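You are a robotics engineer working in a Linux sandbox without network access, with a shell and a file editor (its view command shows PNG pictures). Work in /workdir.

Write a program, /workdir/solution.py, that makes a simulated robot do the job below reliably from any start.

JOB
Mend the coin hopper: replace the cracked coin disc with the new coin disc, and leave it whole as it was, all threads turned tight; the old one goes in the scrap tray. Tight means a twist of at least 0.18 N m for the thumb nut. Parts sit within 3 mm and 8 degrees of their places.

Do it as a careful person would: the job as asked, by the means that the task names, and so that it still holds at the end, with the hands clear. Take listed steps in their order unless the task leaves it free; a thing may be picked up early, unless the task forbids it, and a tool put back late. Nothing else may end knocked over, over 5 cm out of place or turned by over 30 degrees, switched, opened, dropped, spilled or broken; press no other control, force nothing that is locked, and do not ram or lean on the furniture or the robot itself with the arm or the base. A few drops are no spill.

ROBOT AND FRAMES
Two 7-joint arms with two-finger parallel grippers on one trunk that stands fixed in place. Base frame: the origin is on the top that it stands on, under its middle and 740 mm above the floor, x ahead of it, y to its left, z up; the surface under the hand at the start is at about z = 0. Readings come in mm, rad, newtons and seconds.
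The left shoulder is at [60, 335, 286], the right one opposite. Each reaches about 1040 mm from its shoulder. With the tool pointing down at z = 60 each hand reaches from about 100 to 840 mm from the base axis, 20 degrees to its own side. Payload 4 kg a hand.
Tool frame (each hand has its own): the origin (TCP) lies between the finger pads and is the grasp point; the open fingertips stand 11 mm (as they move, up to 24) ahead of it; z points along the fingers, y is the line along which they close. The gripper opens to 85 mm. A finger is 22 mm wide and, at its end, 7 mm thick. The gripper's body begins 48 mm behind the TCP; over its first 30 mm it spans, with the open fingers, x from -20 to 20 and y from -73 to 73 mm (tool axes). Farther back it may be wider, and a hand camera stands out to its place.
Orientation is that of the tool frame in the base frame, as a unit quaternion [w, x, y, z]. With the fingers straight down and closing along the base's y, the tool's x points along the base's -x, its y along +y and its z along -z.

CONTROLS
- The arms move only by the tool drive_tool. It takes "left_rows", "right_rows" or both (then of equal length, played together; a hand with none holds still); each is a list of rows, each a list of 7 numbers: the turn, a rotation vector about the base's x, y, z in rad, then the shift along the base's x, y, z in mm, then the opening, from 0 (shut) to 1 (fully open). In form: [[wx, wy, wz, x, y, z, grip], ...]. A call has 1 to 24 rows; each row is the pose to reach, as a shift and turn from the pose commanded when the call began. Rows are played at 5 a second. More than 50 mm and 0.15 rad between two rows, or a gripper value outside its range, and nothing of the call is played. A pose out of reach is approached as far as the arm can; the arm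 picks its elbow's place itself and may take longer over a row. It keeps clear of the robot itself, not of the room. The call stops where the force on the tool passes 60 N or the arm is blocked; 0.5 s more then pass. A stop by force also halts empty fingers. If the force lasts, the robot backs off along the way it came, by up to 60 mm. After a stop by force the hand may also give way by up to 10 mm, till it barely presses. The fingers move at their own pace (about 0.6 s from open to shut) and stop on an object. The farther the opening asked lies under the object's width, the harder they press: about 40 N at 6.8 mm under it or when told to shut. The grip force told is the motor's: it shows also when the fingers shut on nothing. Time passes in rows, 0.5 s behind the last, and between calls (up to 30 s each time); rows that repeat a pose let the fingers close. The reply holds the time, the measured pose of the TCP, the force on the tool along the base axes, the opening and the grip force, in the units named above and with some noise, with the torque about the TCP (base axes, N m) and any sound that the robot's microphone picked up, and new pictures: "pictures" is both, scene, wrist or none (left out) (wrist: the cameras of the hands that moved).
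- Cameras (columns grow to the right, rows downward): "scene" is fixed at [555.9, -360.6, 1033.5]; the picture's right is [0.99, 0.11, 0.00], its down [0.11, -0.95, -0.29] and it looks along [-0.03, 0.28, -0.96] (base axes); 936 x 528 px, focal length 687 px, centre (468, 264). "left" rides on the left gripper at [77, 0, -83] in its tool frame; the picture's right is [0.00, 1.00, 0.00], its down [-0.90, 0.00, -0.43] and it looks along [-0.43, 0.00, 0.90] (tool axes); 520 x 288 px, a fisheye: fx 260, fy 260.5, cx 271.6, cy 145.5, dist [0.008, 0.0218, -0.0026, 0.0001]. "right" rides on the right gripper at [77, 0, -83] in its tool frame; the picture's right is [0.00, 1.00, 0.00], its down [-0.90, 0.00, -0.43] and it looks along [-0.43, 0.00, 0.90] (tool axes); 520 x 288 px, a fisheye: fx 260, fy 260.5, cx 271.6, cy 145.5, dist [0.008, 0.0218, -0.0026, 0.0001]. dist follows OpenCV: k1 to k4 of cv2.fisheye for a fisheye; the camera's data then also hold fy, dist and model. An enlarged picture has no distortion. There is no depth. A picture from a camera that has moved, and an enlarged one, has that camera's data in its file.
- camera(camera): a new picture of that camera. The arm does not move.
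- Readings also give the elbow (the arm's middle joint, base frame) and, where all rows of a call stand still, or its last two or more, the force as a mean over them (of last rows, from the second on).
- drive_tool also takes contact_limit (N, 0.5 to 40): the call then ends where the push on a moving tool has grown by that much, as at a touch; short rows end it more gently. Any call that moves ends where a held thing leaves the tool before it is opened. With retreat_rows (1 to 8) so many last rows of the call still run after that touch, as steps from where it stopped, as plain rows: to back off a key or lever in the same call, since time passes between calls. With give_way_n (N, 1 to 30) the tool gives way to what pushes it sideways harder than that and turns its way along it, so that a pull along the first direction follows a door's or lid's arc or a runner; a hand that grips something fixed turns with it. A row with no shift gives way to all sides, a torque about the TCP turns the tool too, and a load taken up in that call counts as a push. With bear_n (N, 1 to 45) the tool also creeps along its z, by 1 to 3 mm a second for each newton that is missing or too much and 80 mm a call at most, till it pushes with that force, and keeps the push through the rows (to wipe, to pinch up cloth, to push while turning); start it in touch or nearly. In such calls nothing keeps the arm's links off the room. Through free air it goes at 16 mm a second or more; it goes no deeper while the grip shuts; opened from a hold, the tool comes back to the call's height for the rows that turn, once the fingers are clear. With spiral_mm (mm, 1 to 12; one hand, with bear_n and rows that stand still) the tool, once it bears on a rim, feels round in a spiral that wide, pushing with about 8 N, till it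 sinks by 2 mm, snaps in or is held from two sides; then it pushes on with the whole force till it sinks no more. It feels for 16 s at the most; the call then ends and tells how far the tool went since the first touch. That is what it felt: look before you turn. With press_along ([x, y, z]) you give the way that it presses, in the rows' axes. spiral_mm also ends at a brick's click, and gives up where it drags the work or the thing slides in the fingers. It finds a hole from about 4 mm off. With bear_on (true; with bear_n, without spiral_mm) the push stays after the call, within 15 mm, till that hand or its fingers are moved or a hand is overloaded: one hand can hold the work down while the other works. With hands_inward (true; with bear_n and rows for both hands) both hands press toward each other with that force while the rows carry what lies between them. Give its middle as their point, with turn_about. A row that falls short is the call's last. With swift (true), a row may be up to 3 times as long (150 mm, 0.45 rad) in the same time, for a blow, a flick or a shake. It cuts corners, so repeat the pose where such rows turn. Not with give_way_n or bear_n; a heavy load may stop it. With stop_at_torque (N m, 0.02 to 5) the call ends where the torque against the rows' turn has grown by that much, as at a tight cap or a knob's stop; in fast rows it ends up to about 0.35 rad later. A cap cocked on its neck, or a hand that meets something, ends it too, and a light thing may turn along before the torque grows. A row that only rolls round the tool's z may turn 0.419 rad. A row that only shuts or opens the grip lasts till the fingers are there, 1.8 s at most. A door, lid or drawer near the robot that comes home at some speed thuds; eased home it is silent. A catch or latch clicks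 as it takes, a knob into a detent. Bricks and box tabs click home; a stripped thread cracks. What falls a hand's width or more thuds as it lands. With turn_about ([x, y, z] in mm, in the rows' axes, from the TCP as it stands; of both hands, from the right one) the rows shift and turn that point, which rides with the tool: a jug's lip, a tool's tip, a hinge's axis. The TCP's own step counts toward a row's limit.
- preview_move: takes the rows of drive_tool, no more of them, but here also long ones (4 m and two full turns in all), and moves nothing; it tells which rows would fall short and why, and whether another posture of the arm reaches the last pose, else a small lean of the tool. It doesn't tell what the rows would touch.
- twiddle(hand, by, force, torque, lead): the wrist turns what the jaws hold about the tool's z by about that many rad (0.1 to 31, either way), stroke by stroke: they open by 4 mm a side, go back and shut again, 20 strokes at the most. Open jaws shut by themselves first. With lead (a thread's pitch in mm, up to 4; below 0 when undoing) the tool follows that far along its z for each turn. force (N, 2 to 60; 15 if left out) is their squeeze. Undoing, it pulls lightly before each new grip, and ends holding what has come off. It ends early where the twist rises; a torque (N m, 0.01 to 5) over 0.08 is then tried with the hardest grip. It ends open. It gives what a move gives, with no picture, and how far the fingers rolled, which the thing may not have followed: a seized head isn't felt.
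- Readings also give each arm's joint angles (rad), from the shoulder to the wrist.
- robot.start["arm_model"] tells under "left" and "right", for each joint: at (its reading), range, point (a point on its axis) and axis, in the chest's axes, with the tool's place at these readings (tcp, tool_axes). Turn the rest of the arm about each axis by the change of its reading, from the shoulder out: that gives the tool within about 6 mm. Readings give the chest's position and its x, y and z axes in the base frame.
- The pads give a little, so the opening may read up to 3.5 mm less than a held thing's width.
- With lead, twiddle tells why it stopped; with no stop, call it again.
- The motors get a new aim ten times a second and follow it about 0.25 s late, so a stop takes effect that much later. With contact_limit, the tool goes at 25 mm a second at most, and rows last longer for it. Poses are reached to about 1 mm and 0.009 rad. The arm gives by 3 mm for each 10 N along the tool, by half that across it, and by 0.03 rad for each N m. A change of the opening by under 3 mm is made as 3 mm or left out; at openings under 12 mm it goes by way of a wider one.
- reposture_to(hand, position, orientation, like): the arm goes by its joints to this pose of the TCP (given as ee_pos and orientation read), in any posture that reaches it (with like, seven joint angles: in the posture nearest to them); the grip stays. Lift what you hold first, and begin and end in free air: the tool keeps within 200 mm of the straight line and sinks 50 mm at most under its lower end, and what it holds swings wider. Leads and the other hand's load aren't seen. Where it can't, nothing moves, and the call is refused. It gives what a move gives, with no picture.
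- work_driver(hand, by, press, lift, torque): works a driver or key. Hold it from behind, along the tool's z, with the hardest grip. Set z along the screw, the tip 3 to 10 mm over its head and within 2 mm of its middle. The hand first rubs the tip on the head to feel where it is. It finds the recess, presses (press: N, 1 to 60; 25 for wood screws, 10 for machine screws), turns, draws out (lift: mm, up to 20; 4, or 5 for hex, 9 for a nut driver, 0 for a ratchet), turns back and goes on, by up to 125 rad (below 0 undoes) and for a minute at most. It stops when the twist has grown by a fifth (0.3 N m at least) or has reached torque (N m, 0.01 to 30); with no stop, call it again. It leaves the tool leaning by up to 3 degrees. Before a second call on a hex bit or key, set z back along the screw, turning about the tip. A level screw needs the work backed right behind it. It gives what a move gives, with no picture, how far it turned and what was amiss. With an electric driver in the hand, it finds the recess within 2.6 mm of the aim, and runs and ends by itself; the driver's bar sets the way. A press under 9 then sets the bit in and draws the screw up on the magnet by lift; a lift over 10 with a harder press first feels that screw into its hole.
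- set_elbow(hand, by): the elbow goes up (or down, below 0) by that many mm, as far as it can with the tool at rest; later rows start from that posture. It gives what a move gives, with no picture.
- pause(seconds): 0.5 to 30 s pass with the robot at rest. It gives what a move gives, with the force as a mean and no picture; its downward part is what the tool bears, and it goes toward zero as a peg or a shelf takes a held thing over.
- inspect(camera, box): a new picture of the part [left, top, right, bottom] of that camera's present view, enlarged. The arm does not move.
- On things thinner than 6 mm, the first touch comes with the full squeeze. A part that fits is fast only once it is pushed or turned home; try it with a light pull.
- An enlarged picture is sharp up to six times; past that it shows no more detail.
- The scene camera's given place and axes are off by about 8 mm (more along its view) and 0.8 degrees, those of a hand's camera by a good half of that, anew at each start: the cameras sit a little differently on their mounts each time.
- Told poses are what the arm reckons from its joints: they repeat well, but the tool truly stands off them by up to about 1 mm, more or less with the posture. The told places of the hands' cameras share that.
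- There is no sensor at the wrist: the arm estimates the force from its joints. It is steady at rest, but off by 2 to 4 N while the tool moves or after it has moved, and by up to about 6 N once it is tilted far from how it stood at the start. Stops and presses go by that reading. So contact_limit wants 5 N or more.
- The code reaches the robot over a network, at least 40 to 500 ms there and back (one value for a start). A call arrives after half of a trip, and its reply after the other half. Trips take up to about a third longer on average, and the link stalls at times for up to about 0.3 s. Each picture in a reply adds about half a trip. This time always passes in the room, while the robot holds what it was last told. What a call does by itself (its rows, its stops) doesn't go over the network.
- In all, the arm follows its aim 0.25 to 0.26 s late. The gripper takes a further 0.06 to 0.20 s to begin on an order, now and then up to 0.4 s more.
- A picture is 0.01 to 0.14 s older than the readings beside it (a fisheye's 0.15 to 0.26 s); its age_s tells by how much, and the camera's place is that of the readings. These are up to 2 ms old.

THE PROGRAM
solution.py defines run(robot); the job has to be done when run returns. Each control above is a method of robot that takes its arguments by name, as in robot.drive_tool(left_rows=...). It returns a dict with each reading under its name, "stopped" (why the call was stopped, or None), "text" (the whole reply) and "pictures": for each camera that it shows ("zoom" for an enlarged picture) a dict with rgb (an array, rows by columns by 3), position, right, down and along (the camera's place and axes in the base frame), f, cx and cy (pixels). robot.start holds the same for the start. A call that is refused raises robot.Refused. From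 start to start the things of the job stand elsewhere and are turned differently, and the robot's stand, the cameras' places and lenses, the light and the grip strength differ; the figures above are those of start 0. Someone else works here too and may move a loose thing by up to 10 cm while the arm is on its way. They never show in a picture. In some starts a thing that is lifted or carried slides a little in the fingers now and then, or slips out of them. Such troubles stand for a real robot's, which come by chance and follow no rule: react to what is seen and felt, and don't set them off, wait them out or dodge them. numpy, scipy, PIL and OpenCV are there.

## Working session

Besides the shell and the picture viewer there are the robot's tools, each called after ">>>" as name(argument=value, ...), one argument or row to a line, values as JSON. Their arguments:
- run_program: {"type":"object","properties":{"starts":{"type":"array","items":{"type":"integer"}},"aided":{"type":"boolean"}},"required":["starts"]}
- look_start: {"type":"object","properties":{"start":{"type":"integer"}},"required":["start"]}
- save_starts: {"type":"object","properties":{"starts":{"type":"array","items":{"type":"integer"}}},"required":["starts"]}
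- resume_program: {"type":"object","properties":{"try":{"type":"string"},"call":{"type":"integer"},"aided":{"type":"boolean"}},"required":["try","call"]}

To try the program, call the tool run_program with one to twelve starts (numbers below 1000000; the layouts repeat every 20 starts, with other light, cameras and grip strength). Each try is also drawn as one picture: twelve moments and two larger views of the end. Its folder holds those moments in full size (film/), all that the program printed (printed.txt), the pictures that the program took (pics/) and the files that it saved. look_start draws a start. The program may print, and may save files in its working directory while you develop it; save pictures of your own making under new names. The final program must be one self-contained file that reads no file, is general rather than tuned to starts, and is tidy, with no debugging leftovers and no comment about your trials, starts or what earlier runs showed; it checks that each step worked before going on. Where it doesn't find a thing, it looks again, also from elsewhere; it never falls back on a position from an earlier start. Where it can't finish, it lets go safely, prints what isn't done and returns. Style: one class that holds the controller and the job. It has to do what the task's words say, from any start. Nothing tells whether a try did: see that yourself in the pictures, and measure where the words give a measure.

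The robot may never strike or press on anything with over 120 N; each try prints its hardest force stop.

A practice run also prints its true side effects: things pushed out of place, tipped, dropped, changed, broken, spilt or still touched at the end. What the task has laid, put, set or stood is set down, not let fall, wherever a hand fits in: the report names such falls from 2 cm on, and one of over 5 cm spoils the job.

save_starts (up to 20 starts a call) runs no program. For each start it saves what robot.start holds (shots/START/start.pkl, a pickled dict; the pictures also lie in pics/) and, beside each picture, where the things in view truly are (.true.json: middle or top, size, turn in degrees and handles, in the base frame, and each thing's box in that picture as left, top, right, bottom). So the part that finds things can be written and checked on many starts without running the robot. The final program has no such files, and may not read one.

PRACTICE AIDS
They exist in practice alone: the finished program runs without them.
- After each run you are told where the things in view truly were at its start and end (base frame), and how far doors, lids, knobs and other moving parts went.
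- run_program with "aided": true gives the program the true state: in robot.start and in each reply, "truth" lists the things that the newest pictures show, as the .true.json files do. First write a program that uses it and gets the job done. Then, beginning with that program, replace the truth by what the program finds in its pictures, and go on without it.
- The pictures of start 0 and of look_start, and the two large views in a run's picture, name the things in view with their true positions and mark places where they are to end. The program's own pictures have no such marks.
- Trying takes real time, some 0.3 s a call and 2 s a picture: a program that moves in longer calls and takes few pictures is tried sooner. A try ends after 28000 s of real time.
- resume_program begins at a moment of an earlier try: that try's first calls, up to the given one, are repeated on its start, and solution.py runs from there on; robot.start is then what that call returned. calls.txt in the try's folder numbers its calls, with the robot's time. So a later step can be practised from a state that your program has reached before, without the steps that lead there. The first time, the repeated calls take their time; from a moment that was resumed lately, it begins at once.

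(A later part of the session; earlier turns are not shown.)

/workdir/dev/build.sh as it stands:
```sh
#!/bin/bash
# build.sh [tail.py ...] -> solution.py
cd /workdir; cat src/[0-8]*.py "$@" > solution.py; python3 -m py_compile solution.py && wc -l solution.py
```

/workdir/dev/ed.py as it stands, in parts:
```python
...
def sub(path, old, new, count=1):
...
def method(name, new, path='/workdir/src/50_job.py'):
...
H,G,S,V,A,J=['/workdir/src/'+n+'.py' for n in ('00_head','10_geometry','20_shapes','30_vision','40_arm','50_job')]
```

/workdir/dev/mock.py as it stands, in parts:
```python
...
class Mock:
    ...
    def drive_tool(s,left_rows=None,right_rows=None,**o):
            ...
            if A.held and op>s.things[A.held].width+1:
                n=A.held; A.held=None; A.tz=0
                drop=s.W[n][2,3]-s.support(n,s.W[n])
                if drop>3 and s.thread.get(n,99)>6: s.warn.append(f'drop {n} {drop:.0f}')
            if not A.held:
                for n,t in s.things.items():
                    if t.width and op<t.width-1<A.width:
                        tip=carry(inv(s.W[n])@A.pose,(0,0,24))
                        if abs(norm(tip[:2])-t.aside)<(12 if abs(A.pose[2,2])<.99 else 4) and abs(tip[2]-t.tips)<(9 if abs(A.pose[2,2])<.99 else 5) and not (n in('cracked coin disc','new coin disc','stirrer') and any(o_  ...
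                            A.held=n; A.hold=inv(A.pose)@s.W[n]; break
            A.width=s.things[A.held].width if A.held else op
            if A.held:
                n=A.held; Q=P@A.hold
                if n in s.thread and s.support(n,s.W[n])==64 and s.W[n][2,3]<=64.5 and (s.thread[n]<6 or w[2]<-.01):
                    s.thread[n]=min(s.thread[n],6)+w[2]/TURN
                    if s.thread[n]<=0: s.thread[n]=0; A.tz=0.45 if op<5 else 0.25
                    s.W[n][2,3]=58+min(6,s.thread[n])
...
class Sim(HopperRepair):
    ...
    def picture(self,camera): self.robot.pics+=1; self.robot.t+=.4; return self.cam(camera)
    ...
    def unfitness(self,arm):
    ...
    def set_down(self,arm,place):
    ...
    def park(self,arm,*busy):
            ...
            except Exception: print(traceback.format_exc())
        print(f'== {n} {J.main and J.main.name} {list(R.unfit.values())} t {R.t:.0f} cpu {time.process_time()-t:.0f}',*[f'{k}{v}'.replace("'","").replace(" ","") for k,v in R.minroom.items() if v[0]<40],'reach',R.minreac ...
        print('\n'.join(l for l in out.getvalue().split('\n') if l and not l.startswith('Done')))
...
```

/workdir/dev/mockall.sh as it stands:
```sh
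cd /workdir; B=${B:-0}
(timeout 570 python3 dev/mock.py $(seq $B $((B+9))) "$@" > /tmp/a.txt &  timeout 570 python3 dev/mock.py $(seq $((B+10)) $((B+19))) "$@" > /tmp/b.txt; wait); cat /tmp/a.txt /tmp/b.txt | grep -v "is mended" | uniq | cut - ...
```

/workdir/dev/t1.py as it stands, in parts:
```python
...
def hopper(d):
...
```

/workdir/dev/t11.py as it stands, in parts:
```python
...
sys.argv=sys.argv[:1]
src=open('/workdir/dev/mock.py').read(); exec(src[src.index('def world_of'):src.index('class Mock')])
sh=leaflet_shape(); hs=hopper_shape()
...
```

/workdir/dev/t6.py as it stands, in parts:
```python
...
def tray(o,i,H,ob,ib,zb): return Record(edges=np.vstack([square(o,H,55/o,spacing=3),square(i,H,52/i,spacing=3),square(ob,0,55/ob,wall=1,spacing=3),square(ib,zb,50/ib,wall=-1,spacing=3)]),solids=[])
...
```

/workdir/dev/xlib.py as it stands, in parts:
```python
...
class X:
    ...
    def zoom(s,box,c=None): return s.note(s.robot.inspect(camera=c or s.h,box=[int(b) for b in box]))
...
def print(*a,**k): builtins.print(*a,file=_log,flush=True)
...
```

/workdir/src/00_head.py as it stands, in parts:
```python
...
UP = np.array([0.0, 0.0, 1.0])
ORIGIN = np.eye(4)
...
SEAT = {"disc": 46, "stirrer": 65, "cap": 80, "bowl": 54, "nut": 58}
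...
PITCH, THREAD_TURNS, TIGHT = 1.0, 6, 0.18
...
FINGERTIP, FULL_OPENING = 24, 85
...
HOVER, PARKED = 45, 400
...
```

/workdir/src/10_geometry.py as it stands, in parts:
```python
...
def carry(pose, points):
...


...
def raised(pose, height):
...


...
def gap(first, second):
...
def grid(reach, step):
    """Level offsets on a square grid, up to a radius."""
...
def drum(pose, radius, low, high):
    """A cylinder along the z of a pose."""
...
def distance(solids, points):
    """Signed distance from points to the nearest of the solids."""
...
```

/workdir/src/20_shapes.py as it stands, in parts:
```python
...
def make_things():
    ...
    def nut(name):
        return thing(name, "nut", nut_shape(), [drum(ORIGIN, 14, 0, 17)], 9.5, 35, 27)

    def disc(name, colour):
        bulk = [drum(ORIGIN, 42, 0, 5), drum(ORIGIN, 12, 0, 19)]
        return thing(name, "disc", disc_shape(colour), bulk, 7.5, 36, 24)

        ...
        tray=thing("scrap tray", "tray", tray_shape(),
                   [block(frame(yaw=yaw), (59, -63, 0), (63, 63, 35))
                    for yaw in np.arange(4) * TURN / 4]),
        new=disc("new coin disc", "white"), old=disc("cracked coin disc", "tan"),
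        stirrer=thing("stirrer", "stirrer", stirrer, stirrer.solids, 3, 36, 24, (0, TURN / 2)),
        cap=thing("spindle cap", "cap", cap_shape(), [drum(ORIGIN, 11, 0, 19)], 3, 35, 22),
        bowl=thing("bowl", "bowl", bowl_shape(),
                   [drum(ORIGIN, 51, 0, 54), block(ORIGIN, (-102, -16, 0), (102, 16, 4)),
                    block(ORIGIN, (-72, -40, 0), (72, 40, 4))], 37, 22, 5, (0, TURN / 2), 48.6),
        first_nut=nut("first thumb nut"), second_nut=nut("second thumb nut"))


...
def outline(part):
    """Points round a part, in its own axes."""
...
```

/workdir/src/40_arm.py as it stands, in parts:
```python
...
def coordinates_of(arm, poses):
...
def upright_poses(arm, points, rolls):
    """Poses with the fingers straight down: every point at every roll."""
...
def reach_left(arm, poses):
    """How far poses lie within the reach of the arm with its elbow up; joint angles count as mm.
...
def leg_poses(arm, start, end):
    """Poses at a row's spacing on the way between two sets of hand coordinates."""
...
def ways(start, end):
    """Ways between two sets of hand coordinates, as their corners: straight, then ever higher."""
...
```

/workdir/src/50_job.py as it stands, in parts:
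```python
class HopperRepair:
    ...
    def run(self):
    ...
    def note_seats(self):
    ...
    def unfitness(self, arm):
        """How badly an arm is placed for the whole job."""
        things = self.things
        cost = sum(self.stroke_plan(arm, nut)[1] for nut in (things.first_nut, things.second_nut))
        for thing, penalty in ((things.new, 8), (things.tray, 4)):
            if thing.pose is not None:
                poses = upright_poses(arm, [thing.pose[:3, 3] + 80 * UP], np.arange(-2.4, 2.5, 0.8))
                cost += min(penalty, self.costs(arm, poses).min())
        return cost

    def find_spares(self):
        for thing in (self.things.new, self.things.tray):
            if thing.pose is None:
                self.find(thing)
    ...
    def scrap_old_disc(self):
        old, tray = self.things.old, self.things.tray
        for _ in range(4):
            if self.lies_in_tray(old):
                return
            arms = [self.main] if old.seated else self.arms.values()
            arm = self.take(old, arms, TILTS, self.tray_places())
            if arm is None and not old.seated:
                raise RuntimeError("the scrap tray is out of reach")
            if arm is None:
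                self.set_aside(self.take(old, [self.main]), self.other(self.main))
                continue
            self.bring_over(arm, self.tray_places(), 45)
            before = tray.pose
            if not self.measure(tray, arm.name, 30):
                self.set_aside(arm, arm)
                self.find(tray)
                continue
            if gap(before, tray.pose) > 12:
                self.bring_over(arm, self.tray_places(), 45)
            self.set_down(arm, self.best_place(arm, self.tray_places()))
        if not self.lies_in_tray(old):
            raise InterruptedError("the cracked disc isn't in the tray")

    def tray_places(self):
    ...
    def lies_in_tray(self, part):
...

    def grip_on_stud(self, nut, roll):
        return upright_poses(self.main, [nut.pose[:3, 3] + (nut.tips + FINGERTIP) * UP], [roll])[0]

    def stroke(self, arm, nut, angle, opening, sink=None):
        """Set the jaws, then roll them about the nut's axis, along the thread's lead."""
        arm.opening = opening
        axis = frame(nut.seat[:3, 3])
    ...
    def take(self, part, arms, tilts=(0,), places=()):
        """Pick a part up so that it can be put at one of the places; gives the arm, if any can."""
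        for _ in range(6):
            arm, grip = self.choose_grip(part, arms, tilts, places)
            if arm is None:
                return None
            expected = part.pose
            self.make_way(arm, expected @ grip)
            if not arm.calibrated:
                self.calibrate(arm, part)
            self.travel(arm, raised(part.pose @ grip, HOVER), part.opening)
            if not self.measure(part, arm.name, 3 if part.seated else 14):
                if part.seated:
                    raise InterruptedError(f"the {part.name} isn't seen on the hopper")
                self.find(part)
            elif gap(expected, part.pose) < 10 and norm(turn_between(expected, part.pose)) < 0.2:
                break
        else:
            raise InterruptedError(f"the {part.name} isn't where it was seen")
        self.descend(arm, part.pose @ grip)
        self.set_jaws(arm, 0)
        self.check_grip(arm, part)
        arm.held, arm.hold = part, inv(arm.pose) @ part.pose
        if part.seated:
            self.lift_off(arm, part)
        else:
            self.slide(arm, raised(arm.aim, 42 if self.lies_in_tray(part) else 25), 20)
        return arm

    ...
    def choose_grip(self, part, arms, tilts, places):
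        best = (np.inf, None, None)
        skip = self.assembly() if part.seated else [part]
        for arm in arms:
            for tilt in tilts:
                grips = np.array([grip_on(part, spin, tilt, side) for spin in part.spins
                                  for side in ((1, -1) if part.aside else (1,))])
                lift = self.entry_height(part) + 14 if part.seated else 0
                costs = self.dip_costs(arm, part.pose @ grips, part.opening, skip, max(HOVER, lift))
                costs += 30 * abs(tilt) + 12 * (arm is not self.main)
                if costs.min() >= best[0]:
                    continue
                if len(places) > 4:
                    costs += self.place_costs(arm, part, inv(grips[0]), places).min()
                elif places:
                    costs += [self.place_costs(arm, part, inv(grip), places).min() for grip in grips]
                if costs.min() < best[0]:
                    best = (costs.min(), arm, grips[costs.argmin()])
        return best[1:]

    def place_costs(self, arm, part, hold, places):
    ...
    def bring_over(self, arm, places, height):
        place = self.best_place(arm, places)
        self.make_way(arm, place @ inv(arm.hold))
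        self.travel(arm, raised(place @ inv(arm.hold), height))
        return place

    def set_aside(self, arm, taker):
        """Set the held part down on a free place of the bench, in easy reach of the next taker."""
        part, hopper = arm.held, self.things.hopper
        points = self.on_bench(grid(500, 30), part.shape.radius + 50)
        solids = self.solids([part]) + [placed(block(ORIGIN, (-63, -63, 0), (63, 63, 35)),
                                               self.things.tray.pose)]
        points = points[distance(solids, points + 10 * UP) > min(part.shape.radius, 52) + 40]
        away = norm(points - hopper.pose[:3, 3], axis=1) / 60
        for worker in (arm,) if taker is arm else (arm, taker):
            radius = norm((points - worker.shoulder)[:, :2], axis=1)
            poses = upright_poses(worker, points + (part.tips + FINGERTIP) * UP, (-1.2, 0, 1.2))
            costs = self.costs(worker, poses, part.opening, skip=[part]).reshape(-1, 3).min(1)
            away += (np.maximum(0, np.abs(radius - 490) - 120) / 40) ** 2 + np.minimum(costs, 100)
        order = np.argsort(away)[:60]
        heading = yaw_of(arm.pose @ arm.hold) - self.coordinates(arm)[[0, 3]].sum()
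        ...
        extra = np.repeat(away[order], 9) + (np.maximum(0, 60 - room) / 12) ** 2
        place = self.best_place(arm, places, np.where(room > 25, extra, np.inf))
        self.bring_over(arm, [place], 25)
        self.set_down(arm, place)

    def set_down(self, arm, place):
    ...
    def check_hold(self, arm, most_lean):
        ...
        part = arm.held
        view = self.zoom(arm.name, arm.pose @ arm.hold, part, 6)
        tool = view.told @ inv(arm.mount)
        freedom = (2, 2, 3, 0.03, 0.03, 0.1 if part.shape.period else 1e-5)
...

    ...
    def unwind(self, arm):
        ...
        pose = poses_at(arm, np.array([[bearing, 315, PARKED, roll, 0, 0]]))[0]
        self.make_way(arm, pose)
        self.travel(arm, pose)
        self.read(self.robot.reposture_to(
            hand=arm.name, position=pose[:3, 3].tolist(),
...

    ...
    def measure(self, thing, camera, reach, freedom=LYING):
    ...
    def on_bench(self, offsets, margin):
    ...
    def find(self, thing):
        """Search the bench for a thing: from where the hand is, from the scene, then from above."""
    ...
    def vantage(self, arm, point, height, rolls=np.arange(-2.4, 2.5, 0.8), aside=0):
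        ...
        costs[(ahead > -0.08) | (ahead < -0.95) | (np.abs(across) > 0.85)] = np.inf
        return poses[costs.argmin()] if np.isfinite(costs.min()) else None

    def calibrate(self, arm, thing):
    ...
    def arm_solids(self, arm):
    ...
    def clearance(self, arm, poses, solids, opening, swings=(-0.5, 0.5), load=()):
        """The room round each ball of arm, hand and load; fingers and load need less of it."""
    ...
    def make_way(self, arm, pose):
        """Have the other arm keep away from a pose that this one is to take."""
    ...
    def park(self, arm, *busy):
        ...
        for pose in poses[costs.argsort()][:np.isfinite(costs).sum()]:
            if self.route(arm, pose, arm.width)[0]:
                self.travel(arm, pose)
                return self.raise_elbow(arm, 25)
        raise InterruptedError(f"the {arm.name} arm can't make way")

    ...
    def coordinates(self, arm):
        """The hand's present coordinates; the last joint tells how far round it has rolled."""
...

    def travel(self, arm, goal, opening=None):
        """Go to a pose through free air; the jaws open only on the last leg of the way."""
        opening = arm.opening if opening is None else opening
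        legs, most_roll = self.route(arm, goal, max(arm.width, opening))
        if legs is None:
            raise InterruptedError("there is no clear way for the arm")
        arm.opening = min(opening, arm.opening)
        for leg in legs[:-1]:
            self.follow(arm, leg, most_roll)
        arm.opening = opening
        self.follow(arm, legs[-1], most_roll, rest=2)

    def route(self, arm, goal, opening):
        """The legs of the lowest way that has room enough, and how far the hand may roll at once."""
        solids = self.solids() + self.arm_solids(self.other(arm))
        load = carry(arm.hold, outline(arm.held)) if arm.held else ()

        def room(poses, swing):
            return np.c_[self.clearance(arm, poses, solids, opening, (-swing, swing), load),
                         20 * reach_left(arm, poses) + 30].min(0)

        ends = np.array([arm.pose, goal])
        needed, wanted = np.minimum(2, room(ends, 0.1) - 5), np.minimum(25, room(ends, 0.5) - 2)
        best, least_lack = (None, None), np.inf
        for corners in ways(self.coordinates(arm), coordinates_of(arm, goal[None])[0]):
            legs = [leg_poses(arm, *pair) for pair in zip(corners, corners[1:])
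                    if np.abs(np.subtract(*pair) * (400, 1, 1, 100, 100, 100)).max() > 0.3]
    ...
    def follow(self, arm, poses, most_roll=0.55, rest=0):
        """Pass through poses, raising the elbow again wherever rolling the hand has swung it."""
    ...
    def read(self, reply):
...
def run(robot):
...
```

```bash
cd /workdir && cp -r src src_bak_027 && python - <<'EOF'
exec(open('/workdir/dev/ed.py').read())
sub(S,"[drum(ORIGIN, 14, 0, 17)], 9.5, 35, 27)","[drum(ORIGIN, 14, 0, 17)], 3.8, 35, 27)")
sub(S,"bulk, 7.5, 36, 24)","bulk, 7, 36, 24)")
sub(S,"(72, 40, 4))], 37, 22, 5","(72, 40, 4))], 31, 22, 5")
method('grip_on_stud','''
    def grip_on_stud(self, nut, roll):
        """The hand turns a nut at one height all along its thread, just clear of the bowl."""
        height = SEAT["nut"] + THREAD_TURNS * PITCH + nut.tips + FINGERTIP
        return upright_poses(self.main, [(*nut.pose[:2, 3], height)], [roll])[0]
''')
sub(J,'''            self.make_way(arm, expected @ grip)
''','')
sub(J,'''        self.make_way(arm, place @ inv(arm.hold))
''','')
sub(J,'''        self.make_way(arm, pose)
        self.travel(arm, pose)
        self.read''','''        self.travel(arm, pose)
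        self.read''')
sub(J,'''                self.make_way(arm, pose)
''','')
sub(J,'''            self.make_way(arm, pose)
''','')
method('make_way','''
    def cheapest(self, arm, poses, costs, opening):
        """The number of the cheapest pose to which the arm has a way, if there is one."""
        costs = np.array(costs)
        for _ in range(12):
            number = costs.argmin()
            if not np.isfinite(costs[number]):
                break
            if self.route(arm, poses[number], opening):
                return number
            unlike = np.abs(poses - poses[number])
            costs[(unlike[:, :3, 3].max(1) < 65) & (unlike[:, :3, :3].max((1, 2)) < 0.8)] = np.inf
        return None
''')
sub(J,'''                if costs.min() < best[0]:
                    best = (costs.min(), arm, grips[costs.argmin()])
''','''                number = self.cheapest(arm, raised(part.pose @ grips, HOVER),
                                       np.where(costs < best[0], costs, np.inf), part.opening)
                if number is not None:
                    best = (costs[number], arm, grips[number])
''')
method('best_place','''
    def best_place(self, arm, places, height, extra=0):
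        """The place for the held part over which the arm gets most easily, at some height."""
        poses = np.array(places) @ inv(arm.hold)
        costs = self.place_costs(arm, arm.held, arm.hold, places) + extra \\
            + 0.5 * np.abs(coordinates_of(arm, poses)[:, 3] - self.coordinates(arm)[3])
        number = self.cheapest(arm, raised(poses, height), costs, arm.opening)
        if number is None:
            raise InterruptedError(f"the {arm.held.name} can't be put down as it is held")
        return places[number]
''')
method('bring_over','''
    def bring_over(self, arm, places, height, extra=0):
        """Carry the held part to some height over the handiest of some places, and tell which."""
        poses = np.array(places) @ inv(arm.hold)
        costs = self.place_costs(arm, arm.held, arm.hold, places) + extra \\
            + 0.5 * np.abs(coordinates_of(arm, poses)[:, 3] - self.coordinates(arm)[3])
        number = self.cheapest(arm, raised(poses, height), costs, arm.opening)
        if number is None:
            raise InterruptedError(f"the {arm.held.name} can't be put down as it is held")
        self.travel(arm, raised(poses[number], height))
        return places[number]
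''')
method('best_place','')
sub(J,'''            self.bring_over(arm, self.tray_places(), 45)
            before = tray.pose''','''            place, before = self.bring_over(arm, self.tray_places(), 45), tray.pose''')
sub(J,'''            if gap(before, tray.pose) > 12:
                self.bring_over(arm, self.tray_places(), 45)
            self.set_down(arm, self.best_place(arm, self.tray_places()))
''','''            if gap(before, tray.pose) > 1:
                place = self.bring_over(arm, self.tray_places(), 45)
            self.set_down(arm, place)
''')
sub(J,'''        place = self.best_place(arm, places, np.where(room > 25, extra, np.inf))
        self.bring_over(arm, [place], 25)
        self.set_down(arm, place)
''','''        self.set_down(arm, self.bring_over(arm, places, 25, np.where(room > 25, extra, np.inf)))
''')
sub(J,'''        return poses[costs.argmin()] if np.isfinite(costs.min()) else None
''','''        number = self.cheapest(arm, poses, costs, FULL_OPENING)
        return None if number is None else poses[number]
''')
sub(J,'''            if self.route(arm, pose, arm.width)[0]:
                self.travel(arm, pose)
''','''            route = self.route(arm, pose, arm.opening, self.arm_solids(other))
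            if route:
                self.take_route(arm, route, arm.opening)
''')
method('travel','''
    def travel(self, arm, goal, opening=None):
        """Go to a pose through free air, once the other arm is out of the way."""
        if goal is None:
            raise InterruptedError("there is no place for the hand")
        other, opening = self.other(arm), arm.opening if opening is None else opening
        room = self.clearance(arm, np.array([goal, raised(goal, 100)]), self.arm_solids(other), 60)
        if other.pose[2, 3] < PARKED - 50 or room.min() < 50:
            self.park(other, goal)
        route = self.route(arm, goal, opening, self.arm_solids(other))
        barred = None if route else self.route(arm, goal, opening)
        if barred:
            self.park(other, goal, *np.vstack(barred.legs)[::3])
            route = self.route(arm, goal, opening, self.arm_solids(other))
        if not route:
            raise InterruptedError("there is no clear way for the arm")
        self.take_route(arm, route, opening)

    def take_route(self, arm, route, opening):
        """Follow a route; the jaws open only on its last leg."""
        arm.opening = min(opening, arm.opening)
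        for leg in route.legs[:-1]:
            self.follow(arm, leg, route.most_roll)
        arm.opening = opening
        self.follow(arm, route.legs[-1], route.most_roll, rest=2)
''')
method('route','''
    def route(self, arm, goal, opening, obstacles=()):
        """The lowest way that has room enough: its legs, and how far the hand may roll at once."""
        solids, opening = [*self.solids(), *obstacles], max(arm.width, opening)
        load = carry(arm.hold, outline(arm.held)) if arm.held else ()

        def room(poses, swing):
            return np.c_[self.clearance(arm, poses, solids, opening, (-swing, swing), load),
                         20 * reach_left(arm, poses) + 30].min(0)

        ends = np.array([arm.pose, goal])
        needed, wanted = np.minimum(2, room(ends, 0.1) - 5), np.minimum(25, room(ends, 0.5) - 2)
        best, least_lack = None, np.inf
        for corners in ways(self.coordinates(arm), coordinates_of(arm, goal[None])[0]):
            legs = [leg_poses(arm, *pair) for pair in zip(corners, corners[1:])
                    if np.abs(np.subtract(*pair) * (400, 1, 1, 100, 100, 100)).max() > 0.3]
            poses = np.vstack([[arm.pose], *legs, [goal]])
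            poses = np.vstack([poses, (poses[1:] + poses[:-1]) / 2])
            lack = (wanted - room(poses, 0.5)).max()
            if lack < least_lack - 3 and (room(poses, 0.1) > needed).all():
                roomy = (room(poses, 1.1) > wanted).all()
                best, least_lack = Record(legs=legs or [[goal]], most_roll=1.4 if roomy else 0.55), lack
            if least_lack < 0:
                break
        return best
''')
sub(J,"view = self.zoom(arm.name, arm.pose @ arm.hold, part, 6)\n","view = self.zoom(arm.name, arm.pose @ arm.hold, part, 6) or self.picture(arm.name)\n")
EOF
grep -n "make_way\|best_place" src/*.py; BIAS_R=1 python dev/mock.py 75 -v 2>&1 | cut -c1-200 | head -40
```

```text
== 75 right [9.6, 9.9] t 148 cpu 2 reach -1 parks ['[262. 543.]'] roll -3.21 roll -3.21 roll -3.15 roll -3.10
Trouble: the fingers aren't on the first thumb nut as they should be.
Trouble: the fingers aren't on the first thumb nut as they should be.
Trouble: the fingers aren't on the first thumb nut as they should be.
Trouble: the fingers aren't on the first thumb nut as they should be.
Trouble: the fingers aren't on the first thumb nut as they should be.
Trouble: the fingers aren't on the first thumb nut as they should be.
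Trouble: the fingers aren't on the first thumb nut as they should be.
Stopped: too many tries to take off the first thumb nut. Not done: take off the first thumb nut; take off the second thumb nut; take off the bowl; take off the spindle cap; take off the stirrer; lay t
   find the hopper 0.0 0 1
   park 5 left [262. 543. 400.] [  0.8 290.   -2.6]
   calibrate the hand camera 1.2 15 34
   find the new disc and the tray 0.0 0 0
```

```bash
cd /workdir && python - <<'EOF'
exec(open('/workdir/dev/ed.py').read())
sub('/workdir/dev/mock.py',"(9 if abs(A.pose[2,2])<.99 else 5)","(9 if abs(A.pose[2,2])<.99 or t.kind=='nut' else 5)")
s=open(J).read()
a=s.index("            place, before = self.bring_over"); b=s.index("        if not self.lies_in_tray(old):")
s=s[:a]+'''            self.bring_over(arm, self.tray_places(), 45)
            if self.measure(tray, arm.name, 30):
                self.set_down(arm, self.bring_over(arm, self.tray_places(), 45))
            else:
                self.set_aside(arm, arm)
                self.find(tray)
'''+s[b:]
open(J,'w').write(s)
EOF
BIAS_R=1 python dev/mock.py 75 -v 2>&1 | cut -c1-200 | head -40; B=60 bash dev/mockall.sh
```

```text
== 75 right [9.6, 9.9] t 778 cpu 11 trunk(27,200,r,1,-0.2) leaf(4,133,r,6,0.3) reach -1 parks ['[262. 543.]', '[ 85. 694.]', '[ 85. 694.]', '[ 85. 694.]', '[ 85. 694.]'] roll -3.21 roll -3.21 roll -3.
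The hopper is mended.
   find the hopper 0.0 0 1
   park 5 left [262. 543. 400.] [  0.8 290.   -2.6]
   calibrate the hand camera 1.2 15 34
   find the new disc and the tray 0.0 0 0
      down right first thumb nut [233. 262.] 0
   take off the first thumb nut 0.9 60 123
   park 105 left [ 85. 694. 400.] [  1.5 360.   -2.6]
      down right second thumb nut [148. 177.] 0
   take off the second thumb nut 0.9 38 94
      down right bowl [ 297. -268.] 0
   take off the bowl 1.4 28 47
   park 158 left [ 85. 694. 400.] [  1.5 360.   -2.6]
      down right spindle cap [169. 241.] 0
   take off the spindle cap 1.1 26 42
      down right stirrer [297. 326.] 0
   take off the stirrer 0.3 15 25
      down right cracked coin disc [  79. -120.] 12
   lay the cracked disc in the scrap tray 0.5 16 28
   fit the new coin disc 0.4 16 26
   fit the stirrer 0.2 15 25
   park 230 left [ 85. 694. 400.] [  1.5 360.   -2.6]
   fit the spindle cap 0.3 25 38
   fit the bowl 2.0 31 51
   fit the first thumb nut 0.8 62 130
   park 348 left [ 85. 694. 400.] [  1.5 360.   -2.6]
   fit the second thumb nut 0.8 48 111
   clear the hands 0.1 1 2
== 60 right [17.0, 9.8] t 656 cpu 7 reach 16 parks ['[413. 263.]']
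== 61 left [9.0, 9.0] t 668 cpu 9 leaf(29,122,l,18,-0.5) reach 17 parks ['[ 418. -371.]']
== 62 right [10.6, 9.0] t 671 cpu 8 reach 16 parks ['[413. 263.]']
== 63 left [7.3, inf] t 652 cpu 8 leaf(10,2,r,5,0.1) reach 8 parks ['[ 299. -359.]']
== 64 left [5.0, 9.0] t 676 cpu 8 reach 12 parks ['[ 271. -450.]']
== 65 right [17.0, 9.0] t 704 cpu 8 reach 16 parks ['[413. 263.]'] view scrap tray 0.43
      down right cracked coin disc [828. 148.] 40
== 66 right [inf, 8.3] t 838 cpu 12 leaf(14,262,r,1,-0.1) reach 8 parks ['[ 85. 694.]']
== 67 left [13.7, 18.2] t 936 cpu 10 leaf(27,194,l,10,-0.0) reach -50 parks ['[  85. -694.]', '[  85. -694.]']
== 68 right [9.0, 5.0] t 682 cpu 8 reach 11 parks ['[413. 263.]']
== 69 right [12.4, 5.8] t 706 cpu 7 trunk(31,174,r,12,-0.2) leaf(27,193,r,6,0.1) reach 7 parks ['[ 85. 694.]']
== 70 right [13.0, 5.4] t 692 cpu 8 reach 28 parks ['[413. 263.]']
== 71 left [9.0, 9.0] t 678 cpu 8 reach 6 parks ['[ 271. -450.]']
== 72 right [9.0, 6.0] t 686 cpu 8 reach 16 parks ['[418. 299.]']
== 73 left [14.3, 22.2] t 896 cpu 12 trunk(27,259,l,10,0.3) leaf(37,308,l,1,-0.1) reach -1 parks ['[  85. -694.]', '[  85. -694.]'] roll 3.09 roll 3.06
== 74 right [13.0, 5.0] t 683 cpu 7 arm(34,276,r,17,0.2) reach 37 parks ['[413. 263.]']
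== 75 left [9.6, 9.9] t 690 cpu 8 trunk(36,160,l,6,0.1) leaf(28,180,l,6,0.1) reach -1 parks ['[ 349. -306.]']
== 76 left [9.0, 9.0] t 656 cpu 9 reach 3 parks ['[ 418. -371.]', '[ 311. -593.]']
== 77 right [9.2, 9.0] t 668 cpu 7 reach 9 parks ['[413. 263.]']
== 78 left [13.0, 15.1] t 701 cpu 8 trunk(28,175,l,6,0.4) leaf(37,117,l,18,-0.5) reach 3 parks ['[ 413. -407.]']
== 79 right [inf, 20.3] t 858 cpu 9 trunk(16,228,r,13,-0.2) reach 30 parks ['[121. 690.]']
```

```bash
cd /workdir && python - <<'EOF'
exec(open('/workdir/dev/ed.py').read())
method('cheapest','''
    def cheapest(self, arm, poses, costs, opening):
        """The number of the cheapest pose, if any; a tight way adds to it and to those like it."""
        tolls, tried = np.zeros(len(poses)), {}
        for _ in range(12):
            number = np.argmin(costs + tolls)
            if number in tried or not np.isfinite(costs[number] + tolls[number]):
                break
            route = self.route(arm, poses[number], opening)
            unlike = np.abs(poses - poses[number])
            alike = (unlike[:, :3, 3].max(1) < 65) & (unlike[:, :3, :3].max((1, 2)) < 0.8)
            tolls[alike] = (max(0, route.lack - 4) / 4) ** 2 if route else np.inf
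            tried[number] = costs[number] + tolls[number]
        return min((number for number in tried if np.isfinite(tried[number])), key=tried.get,
                   default=None)
''')
sub(J,'''        best, least_lack = None, np.inf
''','''        best = None
''')
sub(J,'''            if lack < least_lack - 3 and (room(poses, 0.1) > needed).all():
                roomy = (room(poses, 1.1) > wanted).all()
                best, least_lack = Record(legs=legs or [[goal]], most_roll=1.4 if roomy else 0.55), lack
            if least_lack < 0:
                break
''','''            if (not best or lack < best.lack - 3) and (room(poses, 0.1) > needed).all():
                roomy = (room(poses, 1.1) > wanted).all()
                best = Record(legs=legs or [[goal]], most_roll=1.4 if roomy else 0.55, lack=lack)
                if lack < 0:
                    break
''')
sub(J,'"""The lowest way that has room enough: its legs, and how far the hand may roll at once."""','"""The lowest way with room enough, or else the one that lacks the least, if there is any."""')
sub('/workdir/dev/mock.py',"'reach',R.minreach[0],","'reach',R.minreach[0] if R.minreach[0]>-2 else R.minreach,")
EOF
BIAS_R=1 python dev/mock.py 75 -v 2>&1 | cut -c1-200 | grep -v "take off\|fit the" | head -40; python dev/mock.py 67 -v | cut -c1-200
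```

```text
== 75 right [9.6, 9.9] t 780 cpu 13 trunk(27,200,r,1,0.1) leaf(4,133,r,6,0.3) reach -1 parks ['[262. 543.]', '[ 85. 694.]', '[ 85. 694.]', '[ 85. 694.]', '[ 85. 694.]'] roll -3.21 roll -3.21 roll -3.1
The hopper is mended.
   find the hopper 0.0 0 1
   park 5 left [262. 543. 400.] [  0.8 290.   -2.6]
   calibrate the hand camera 1.1 15 34
   find the new disc and the tray 0.0 0 0
      down right first thumb nut [233. 262.] 0
   park 105 left [ 85. 694. 400.] [  1.5 360.   -2.6]
      down right second thumb nut [148. 177.] 0
      down right bowl [ 297. -268.] 0
   park 152 left [ 85. 694. 400.] [  1.5 360.   -2.6]
      down right spindle cap [169. 241.] 0
      down right stirrer [297. 326.] 0
      down right cracked coin disc [  79. -120.] 12
   lay the cracked disc in the scrap tray 0.5 16 28
   park 230 left [ 85. 694. 400.] [  1.5 360.   -2.6]
   park 349 left [ 85. 694. 400.] [  1.5 360.   -2.6]
   clear the hands 0.1 1 2
== 67 left [13.7, 18.2] t 936 cpu 8 leaf(27,194,l,10,-0.0) reach (-50, 1, 'right') parks ['[  85. -694.]', '[  85. -694.]']
The hopper is mended.
   find the hopper 0.0 0 1
   park 2 right [  85. -694.  400.] [ -1.5 360.    2.6]
   calibrate the hand camera 1.1 24 47
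   find the new disc and the tray 0.0 0 0
      down left first thumb nut [ 300. -180.] 0
   take off the first thumb nut 0.9 86 156
      down left second thumb nut [450. 330.] 0
   take off the second thumb nut 1.0 83 150
      down left bowl [420. 450.] 0
   take off the bowl 0.6 18 33
      down left spindle cap [330.  60.] 0
   take off the spindle cap 0.4 20 34
      down left stirrer [360. 300.] 0
   take off the stirrer 0.3 18 31
      down left cracked coin disc [ 338. -316.] 0
   lay the cracked disc in the scrap tray 0.4 17 30
   park 267 right [  85. -694.  400.] [ -1.5 360.    2.6]
   fit the new coin disc 0.3 17 28
   fit the stirrer 0.8 17 30
   fit the spindle cap 0.2 30 48
   fit the bowl 0.5 16 29
   fit the first thumb nut 0.7 85 153
   fit the second thumb nut 1.1 90 162
   clear the hands 0.1 1 2
```

```bash
cd /workdir && cat > /tmp/d.py <<'EOF'
__name__='x'
exec(open('/workdir/dev/mock.py').read())
os.environ['BIAS_R']='1'
R=Mock(75); J=Sim(R)
rt=J.route
def route(arm,goal,opening,obstacles=()):
    r=rt(arm,goal,opening,obstacles)
    if arm.held and arm.held.kind=='bowl': print(R.calls,'route',goal[:3,3],coordinates_of(arm,goal[None])[0,[1,3]],r and (round(r.lack),[np.round(l[-1][:3,3]) for l in r.legs]))
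    return r
J.route=route
J.run()
for t in R.trace:
    if 128<t[0]<136: print(t)
EOF
python /tmp/d.py | grep -v Done | cut -c1-220 | head -60
```

```text
125 route [ 318.44 -224.86   80.  ] [280.93   2.27] (21, [array([373., 122., 200.]), array([ 267., -166.,  200.]), array([ 318., -225.,  200.]), array([ 318., -225.,   80.])])
125 route [ 304.77 -293.87   80.  ] [248.2   -0.44] None
125 route [ 344.95 -272.92   80.  ] [291.64   1.26] None
125 route [ 318.44 -224.86   80.  ] [280.93   2.27] (21, [array([373., 122., 200.]), array([ 267., -166.,  200.]), array([ 318., -225.,  200.]), array([ 318., -225.,   80.])])
271 route [373.37 121.63 166.  ] [553.82  -0.18] (21, [array([ 318., -225.,  200.]), array([ 267., -166.,  200.]), array([373., 122., 200.]), array([373., 122., 166.])])
271 route [373.37 121.63 166.  ] [553.82  -0.18] (21, [array([ 318., -225.,  200.]), array([ 267., -166.,  200.]), array([373., 122., 200.]), array([373., 122., 166.])])
The hopper is mended.
(130, 'right', array([ 274.09, -172.01,  200.  ]), np.float64(1.197564759935375))
(130, 'right', array([ 281.1 , -178.72,  200.  ]), np.float64(1.3510675427674137))
(130, 'right', array([ 287.92, -185.71,  200.  ]), np.float64(1.5045703255994507))
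(130, 'right', array([ 294.51, -193.  ,  200.  ]), np.float64(1.6580731084314895))
(133, 'right', array([ 300.87, -200.56,  200.  ]), np.float64(1.8115758912635265))
(133, 'right', array([ 306.98, -208.4 ,  200.  ]), np.float64(1.9650786740955652))
(133, 'right', array([ 312.84, -216.5 ,  200.  ]), np.float64(2.118581456927603))
(133, 'right', array([ 318.44, -224.86,  200.  ]), np.float64(2.272084239759641))
```

```bash
cd /workdir && cat > /tmp/d.py <<'EOF'
__name__='x'
exec(open('/workdir/dev/mock.py').read())
for n in range(60,80):
    R=Mock(n); J=Sim(R); T=J.things
    T.hopper.pose=R.W['hopper']; T.leaflet.pose=R.W['leaflet']; T.new.pose=R.W['new coin disc']; T.tray.pose=R.W['scrap tray']; J.note_seats()
    pts=J.on_bench(grid(340,30),50); pts=pts[norm(pts-T.hopper.pose[:3,3],axis=1)<340]
    sol=J.solids()
    free=pts[(distance(sol,pts+10*UP)>65)&(distance(sol,pts+220*UP)>110)]
    print(n,[(a.name,round(J.unfitness(a),1),int((np.abs(norm((free-a.shoulder)[:,:2],axis=1)-490)<190).sum())) for a in J.arms.values()])
EOF
python /tmp/d.py
```

```text
60 [('left', np.float64(17.0), 61), ('right', np.float64(9.8), 90)]
61 [('left', np.float64(9.0), 73), ('right', np.float64(9.0), 97)]
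62 [('left', np.float64(10.6), 68), ('right', np.float64(9.0), 67)]
63 [('left', np.float64(7.3), 83), ('right', np.float64(inf), 25)]
64 [('left', np.float64(5.0), 60), ('right', np.float64(9.0), 57)]
65 [('left', np.float64(17.0), 57), ('right', np.float64(9.0), 67)]
66 [('left', np.float64(inf), 13), ('right', np.float64(8.3), 23)]
67 [('left', np.float64(13.7), 15), ('right', np.float64(18.2), 33)]
68 [('left', np.float64(9.0), 65), ('right', np.float64(5.0), 45)]
69 [('left', np.float64(12.4), 34), ('right', np.float64(5.8), 32)]
70 [('left', np.float64(13.0), 69), ('right', np.float64(5.4), 81)]
71 [('left', np.float64(9.0), 72), ('right', np.float64(9.0), 78)]
72 [('left', np.float64(9.0), 71), ('right', np.float64(6.0), 81)]
73 [('left', np.float64(14.3), 14), ('right', np.float64(22.2), 33)]
74 [('left', np.float64(13.0), 66), ('right', np.float64(5.0), 64)]
75 [('left', np.float64(9.6), 52), ('right', np.float64(9.9), 19)]
76 [('left', np.float64(9.0), 67), ('right', np.float64(9.0), 75)]
77 [('left', np.float64(9.2), 79), ('right', np.float64(9.0), 78)]
78 [('left', np.float64(13.0), 80), ('right', np.float64(15.1), 117)]
79 [('left', np.float64(inf), 40), ('right', np.float64(20.3), 40)]
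```

```bash
cd /workdir && python - <<'EOF'
exec(open('/workdir/dev/ed.py').read())
sub(J,'''                cost += min(penalty, self.costs(arm, poses).min())
        return cost
''','''                cost += min(penalty, self.costs(arm, poses).min())
        places, solids = self.on_bench(grid(300, 30), 50), self.solids()
        handy = (distance(solids, places + 10 * UP) > 65) & (distance(solids, places + 220 * UP) > 110) \\
            & (np.abs(norm((places - arm.shoulder)[:, :2], axis=1) - 490) < 190)
        return cost + 60 / (5 + handy.sum())
''')
sub(J,'"""How badly an arm is placed for the whole job."""','"""How badly an arm is placed for the nuts, for the spares and for laying parts aside."""')
EOF
cat src/10_geometry.py; B=60 bash dev/mockall.sh | cut -c1-150
```

```text
# ---------------------------------------------------------------- geometry

def frame(position=(0, 0, 0), yaw=0.0):
    """A 4x4 pose, turned about z."""
    return motion([*position, 0, 0, yaw])


def motion(step):
    """A 4x4 pose from a shift and a rotation vector."""
    pose = np.eye(4)
    pose[:3, 3] = step[:3]
    pose[:3, :3] = Rotation.from_rotvec(step[3:]).as_matrix()
    return pose


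def carry(pose, points):
    return np.asarray(points, float) @ pose[:3, :3].T + pose[:3, 3]


def shifted(pose, shift):
    return frame(shift) @ pose


def raised(pose, height):
    return shifted(pose, (0, 0, height))


def turn_between(start, end):
    return Rotation.from_matrix(end[:3, :3] @ start[:3, :3].T).as_rotvec()


def gap(first, second):
    return norm(first[:3, 3] - second[:3, 3])


def yaw_of(pose):
    return math.atan2(pose[1, 0] - pose[0, 1], pose[0, 0] + pose[1, 1])


def lean_of(pose):
    return math.acos(np.clip(pose[2, 2], -1, 1))


def wrap(angle, period=TURN):
    return (angle + period / 2) % period - period / 2


def unit(vectors):
    return vectors / (norm(vectors, axis=-1, keepdims=True) + 1e-9)


def grid(reach, step):
    """Level offsets on a square grid, up to a radius."""
    line = np.arange(-(reach // step), reach // step + 1) * step
    points = np.stack(np.meshgrid(line, line, [0.0]), -1).reshape(-1, 3)
    return points[norm(points, axis=1) <= reach + step / 2]


def block(pose, low, high, round_by=0.0):
    """A box with rounded edges; with no width it is a rod or a ball."""
    low, high = np.array(low, float), np.array(high, float)
    return Record(inverse=inv(pose @ frame((low + high) / 2)), half=(high - low) / 2,
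                  radius=round_by, drum=False)


def drum(pose, radius, low, high):
    """A cylinder along the z of a pose."""
    return Record(inverse=inv(pose @ frame((0, 0, (low + high) / 2))),
                  half=np.array([radius, (high - low) / 2]), radius=0.0, drum=True)


def rod(start, end, radius):
    along = np.subtract(end, start)
    swing = unit(np.cross(UP, along)) * math.acos(unit(along)[2])
    return block(motion([*start, *swing]), (0, 0, 0), (0, 0, norm(along)), radius)


def distance(solids, points):
    """Signed distance from points to the nearest of the solids."""
    least = np.full(points.shape[:-1], 1e3)
    for solid in solids:
        local = np.abs(carry(solid.inverse, points))
        if solid.drum:
            local = np.stack([np.hypot(local[..., 0], local[..., 1]), local[..., 2]], -1)
        over = local - solid.half
        away = norm(np.maximum(over, 0), axis=-1) + np.minimum(over.max(-1), 0)
        least = np.minimum(least, away - solid.radius)
    return least


def placed(solid, pose):
    return Record(**{**vars(solid), "inverse": solid.inverse @ inv(pose)})
== 60 right [18.1, 10.5] t 656 cpu 7 reach 16 parks ['[413. 263.]']
== 61 right [9.8, 9.7] t 680 cpu 7 reach 8 parks ['[418. 299.]']
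== 62 right [11.5, 10.0] t 671 cpu 7 reach 16 parks ['[413. 263.]']
== 63 left [8.2, inf] t 652 cpu 6 leaf(10,2,r,5,0.1) reach 8 parks ['[ 299. -359.]']
== 64 left [6.0, 10.2] t 676 cpu 7 reach 12 parks ['[ 271. -450.]']
== 65 right [18.2, 10.0] t 704 cpu 7 reach 16 parks ['[413. 263.]'] view scrap tray 0.43
      down right cracked coin disc [828. 148.] 40
== 66 right [inf, 10.6] t 843 cpu 11 leaf(14,263,r,5,-0.1) reach 8 parks ['[ 85. 694.]']
== 67 left [17.7, 20.1] t 936 cpu 8 leaf(27,194,l,10,-0.0) reach (-50, 1, 'right') parks ['[  85. -694.]', '[  85. -694.]']
== 68 right [9.9, 6.3] t 682 cpu 7 reach 11 parks ['[413. 263.]']
== 69 right [14.3, 7.6] t 706 cpu 7 trunk(31,174,r,12,-0.2) leaf(27,193,r,6,0.1) reach 7 parks ['[ 85. 694.]']
== 70 right [13.9, 6.2] t 692 cpu 7 reach 28 parks ['[413. 263.]']
== 71 left [9.9, 9.9] t 678 cpu 8 reach 6 parks ['[ 271. -450.]']
== 72 right [9.9, 6.7] t 686 cpu 7 reach 16 parks ['[418. 299.]']
== 73 left [18.6, 24.1] t 896 cpu 10 trunk(27,259,l,10,0.3) leaf(37,308,l,1,-0.1) reach -1 parks ['[  85. -694.]', '[  85. -694.]'] roll 3.09 roll 3.0
== 74 right [13.9, 6.0] t 683 cpu 7 arm(34,276,r,17,0.2) reach 37 parks ['[413. 263.]']
== 75 left [10.9, 12.8] t 690 cpu 7 trunk(36,160,l,6,0.1) leaf(28,180,l,6,0.1) reach -1 parks ['[ 349. -306.]']
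== 76 right [9.9, 9.9] t 667 cpu 7 reach 9 parks ['[413. 263.]']
== 77 right [9.9, 9.9] t 668 cpu 6 reach 9 parks ['[413. 263.]']
== 78 left [13.9, 15.7] t 701 cpu 7 trunk(28,175,l,6,0.4) leaf(37,117,l,18,-0.5) reach 3 parks ['[ 413. -407.]']
== 79 right [inf, 21.8] t 858 cpu 10 trunk(16,228,r,13,-0.2) reach 30 parks ['[121. 690.]']
```

```bash
cd /workdir && cat src/30_vision.py; bash dev/build.sh dev/tail.py
```

```text
# ---------------------------------------------------------------- pictures

def make_view(picture, correction=np.eye(4)):
    """A picture with its camera; the correction is the camera's true pose in the told one."""
    told = np.eye(4)
    told[:3, :3] = Rotation.from_matrix(
        np.column_stack([picture[axis] for axis in ("right", "down", "along")])).as_matrix()
    told[:3, 3] = picture["position"]
    return Record(rgb=cv2.GaussianBlur(np.float32(picture["rgb"]), (0, 0), 0.7), told=told,
                  pose=told @ correction, dist=picture.get("dist"), hidden=[],
                  focal=np.array([picture["f"], picture.get("fy", picture["f"])]),
                  centre=np.array([picture["cx"], picture["cy"]]) - 0.5)


def project(view, points, camera=None):
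    local = carry(inv(view.pose if camera is None else camera), points)
    if view.dist is None:
        flat = local[..., :2] / np.maximum(local[..., 2:], 1e-3)
    else:
        angle = np.arctan2(norm(local[..., :2], axis=-1, keepdims=True), local[..., 2:])
        flat = unit(local[..., :2]) * angle * np.polyval([*view.dist[::-1], 1], angle ** 2)
    return flat * view.focal + view.centre


def inside(view, pixels, margin=2):
    size = np.array(view.rgb.shape[1::-1])
    return ((pixels >= margin) & (pixels <= size - 1 - margin)).all(-1)


def sample(image, pixels):
    """Interpolated values at an array (rows, columns, 2) of pixels; zero outside the image."""
    return cv2.remap(image, np.float32(np.clip(pixels, -9, 9999)), None, cv2.INTER_LINEAR)


def pixels_per_mm(view, point):
    return view.focal[0] / norm(point - view.pose[:3, 3])


def visible_edges(view, shape, pose):
    """The rows of a shape's edges that face the camera and that nothing covers."""
    points = carry(pose, shape.edges[:, :3])
    towards = unit(view.pose[:3, 3] - points)
    facing = ((shape.edges[:, 6:] @ pose[:3, :3].T) * towards).sum(1) >= 0
    rays = points[:, None] + towards[:, None] * np.geomspace(1.5, 110, 40)[:, None]
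    depths = np.minimum(np.arange(30, 190, 3), norm(points - view.pose[:3, 3], axis=1)[:, None] - 1.5)
    clear = (distance(shape.solids, carry(inv(pose), rays)).min(1) > -0.2) \
        & (distance(view.hidden, view.pose[:3, 3] - towards[:, None] * depths[..., None]).min(1) > 0.5)
    return shape.edges[facing & clear]


def edge_normals(view, edges, pose):
    """Where edges fall in the picture, and the directions across them there."""
    pixels = project(view, carry(pose, edges[:, :3]))
    along = unit(project(view, carry(pose, edges[:, :3] + 0.2 * edges[:, 3:6])) - pixels)
    return pixels, np.column_stack([-along[:, 1], along[:, 0]])


def edge_field(view, blur):
    """Edge directions as complex numbers of the doubled angle, alike for weak and strong edges."""
    rgb = cv2.GaussianBlur(view.rgb, (0, 0), max(0.4, blur / 3))
    slope = (cv2.Sobel(rgb, -1, 1, 0) + 1j * cv2.Sobel(rgb, -1, 0, 1)) / 8
    power = (np.abs(slope) ** 2).sum(2)
    field = (slope ** 2).sum(2) / (power + 4 * np.median(power) + 6)
    return cv2.GaussianBlur(np.float32(np.dstack([field.real, field.imag])), (0, 0), blur)


def search(view, shape, poses, offsets, step, count=3, apart=0):
    """The poses, each tried at all offsets, at which a shape's edges lie best on the picture's."""
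    if not len(offsets):
        return []
    centre = poses[0][:3, 3] + offsets.mean(0)
    field = edge_field(view, max(0.7, 0.45 * step * pixels_per_mm(view, centre)))
    scores = np.zeros((len(poses), len(offsets)))
    for row, pose in zip(scores, poses):
        middle = shifted(pose, offsets.mean(0))
        edges = visible_edges(view, shape, middle)
        edges = edges[::len(edges) // 130 + 1]
        if len(edges) < 10:
            continue
        doubled = (edge_normals(view, edges, middle)[1] @ [1, 1j]) ** 2
        for first in range(0, len(offsets), 4000):
            points = carry(pose, edges[:, :3]) + offsets[first:first + 4000, None]
            values = sample(field, project(view, points))
            row[first:first + 4000] = (values[..., 0] @ doubled.real
                                       + values[..., 1] @ doubled.imag) / len(edges)
    best = []
    for _ in range(count):
        which, where = np.unravel_index(scores.argmax(), scores.shape)
        if scores[which, where] < 0 and best:
            break
        best.append(shifted(poses[which], offsets[where]))
        scores[:, norm(offsets - offsets[where], axis=1) < max(apart, 1.6 * step)] = -1
    return best


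def find_edges(view, pixels, normals, reach):
    """How far along its normal the nearest clear edge lies from each pixel, and its strength."""
    steps = np.arange(-math.ceil(reach) - 2, math.ceil(reach) + 2.1, 0.5)
    line = pixels[:, None] + normals[:, None] * steps[:, None]
    aside = 1.5 * (normals @ [[0, 1], [-1, 0]])[:, None]
    left, middle, right = (sample(view.rgb, line + k * aside) for k in (-1, 0, 1))
    colour = (left + middle + right) / 3
    slope = norm(colour[:, 2:] - colour[:, :-2], axis=2)
    slope = np.maximum(slope - 0.25 * norm(left - right, axis=2)[:, 1:-1], 0)
    before, here, after = slope[:, :-2], slope[:, 1:-1], slope[:, 2:]
    steps = steps[2:-2]
    merit = np.sqrt(here) * ((here >= before) & (here > after)) * np.exp(-(steps / reach) ** 2)
    index = np.arange(len(pixels)), merit.argmax(1)
    bend = before[index] - 2 * here[index] + after[index]
    fine = np.clip(0.25 * (before[index] - after[index]) / np.minimum(bend, -1e-6), -0.5, 0.5)
    return steps[index[1]] + fine, here[index] * (merit[index] > 0)


def fit(view, shape, pose, freedom, reach=2.5):
    """Pull a shape onto the picture's edges.

    freedom gives the spread allowed in each of the six ways that the shape may shift and turn.
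    The result holds the pose and the share of the edges in view that the picture bears out.
    """
    freedom = np.array(freedom, float)
    scale = pixels_per_mm(view, pose[:3, 3])
    state = np.zeros(6)

    def posed(values):
        return pose @ motion(values * freedom)

    for width in reach * np.array([1, 1, 0.6, 0.4, 0.25, 0.15, 0.1, 0.1]):
        width = max(2.0, width * scale)
        edges = visible_edges(view, shape, posed(state))
        pixels, normals = edge_normals(view, edges, posed(state))
        shown = inside(view, pixels, width + 3)
        if shown.sum() < 15:
            return Record(pose=pose, share=0.0, shown=0.0)
        edges, pixels, normals = edges[shown], pixels[shown], normals[shown]
        gap, strength = find_edges(view, pixels, normals, width)
        slopes = np.column_stack([
            ((project(view, carry(posed(state + nudge), edges[:, :3])) - pixels) * normals).sum(1)
            for nudge in np.eye(6) * 1e-3]) * 1e3
        change = np.zeros(6)
        for spread in (0.7, 0.4, 0.3):
            miss = (gap - slopes @ change) / (spread * width)
            weight = strength ** 2 / (strength ** 2 + 25) / (1 + miss ** 2) ** 2 / width ** 2
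            change = np.linalg.solve(slopes.T @ (slopes * weight[:, None]) + np.eye(6),
                                     slopes.T @ (gap * weight) - state)
        state += change
    good = (np.abs(gap - slopes @ change) < max(0.8, 0.2 * scale)) & (strength > 2.0)
    expected = len(shape.edges) - norm(shape.edges[:, 6:], axis=1).sum() / 2
    return Record(pose=posed(state), share=good.mean(), shown=len(edges) / expected,
                  points=edges[good, :3])


def colour_mask(view, colour):
    """Where a wide picture has a colour, judged against the grey of the table."""
    hue, saturation, value = cv2.split(cv2.cvtColor(
        view.rgb / np.float32(np.median(view.rgb.reshape(-1, 3), axis=0) + 1), cv2.COLOR_RGB2HSV))
    if colour == "white":
        return np.float32((saturation < 0.25) & (value > 1.15))
    middle, spread, least = {"blue": (210, 30, 0.3), "yellow": (48, 18, 0.4),
                             "red": (0, 18, 0.35), "tan": (38, 22, 0.2)}[colour]
    return np.float32((np.abs(wrap(hue - middle, 360)) < spread) & (saturation > least))


def turned_copies(shape, pose, spread=TURN):
    """A pose turned about its upright, finely enough for a search, up to spread either way."""
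    span = min(spread, shape.period / 2)
    count = math.ceil(span * min(shape.radius, 150) / shape.step / 1.4)
    return [pose @ frame(yaw=span * k / max(count, 1))
            for k in range(-count, count + (span < shape.period / 2 or not count))]


def coloured_places(view, shape, places):
    """Those places on the table at which a wide picture has a thing's colour."""
    size = 0.4 * shape.radius * pixels_per_mm(view, places.mean(0))
    amount = cv2.GaussianBlur(colour_mask(view, shape.colour), (0, 0), size)
    pixels = project(view, places + UP * shape.height / 2)
    found = np.concatenate([sample(amount, some[None])[0]
                            for some in np.array_split(pixels, len(pixels) // 30000 + 1)])
    return places[found > shape.tint]


def grounded(view, shape, pose):
    """A pose slid along the line of sight till it lies level on the table."""
    camera, middle = view.pose[:3, 3], carry(pose, 0.7 * shape.height * UP)
    share = (camera[2] - 0.7 * shape.height) / (camera[2] - middle[2])
    return frame((*(camera + share * (middle - camera))[:2], 0), yaw_of(pose))


def solve_hand_eye(sightings, guess, shape):
    """The camera's true pose in its told one, and the pose of a thing seen from several sides.

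    Each sighting is a told camera pose and the pose of the thing in that camera's axes.
    """
    middle = frame((0, 0, 0.75 * shape.height))
    lean_error = max(0.0015, 0.15 / shape.radius)

    def thing(values):
        return frame((*(guess[:2, 3] + values[6:8]), guess[2, 3]), yaw_of(guess) + values[8])

    def misses(values):
        rows = [values[:3] / 5, values[3:6] / 0.008]
        for told, relative in sightings:
            seen, wanted = told @ motion(values[:6]) @ relative @ middle, thing(values) @ middle
            rows += [(seen - wanted)[:3, 3] / 0.25, turn_between(wanted, seen) / lean_error]
        return np.concatenate(rows)

    result = least_squares(misses, np.zeros(9), x_scale=[1] * 3 + [0.01] * 3 + [1, 1, 0.01])
    return motion(result.x[:6]), thing(result.x), np.abs(result.fun[6:]).max()
1690 solution.py
```

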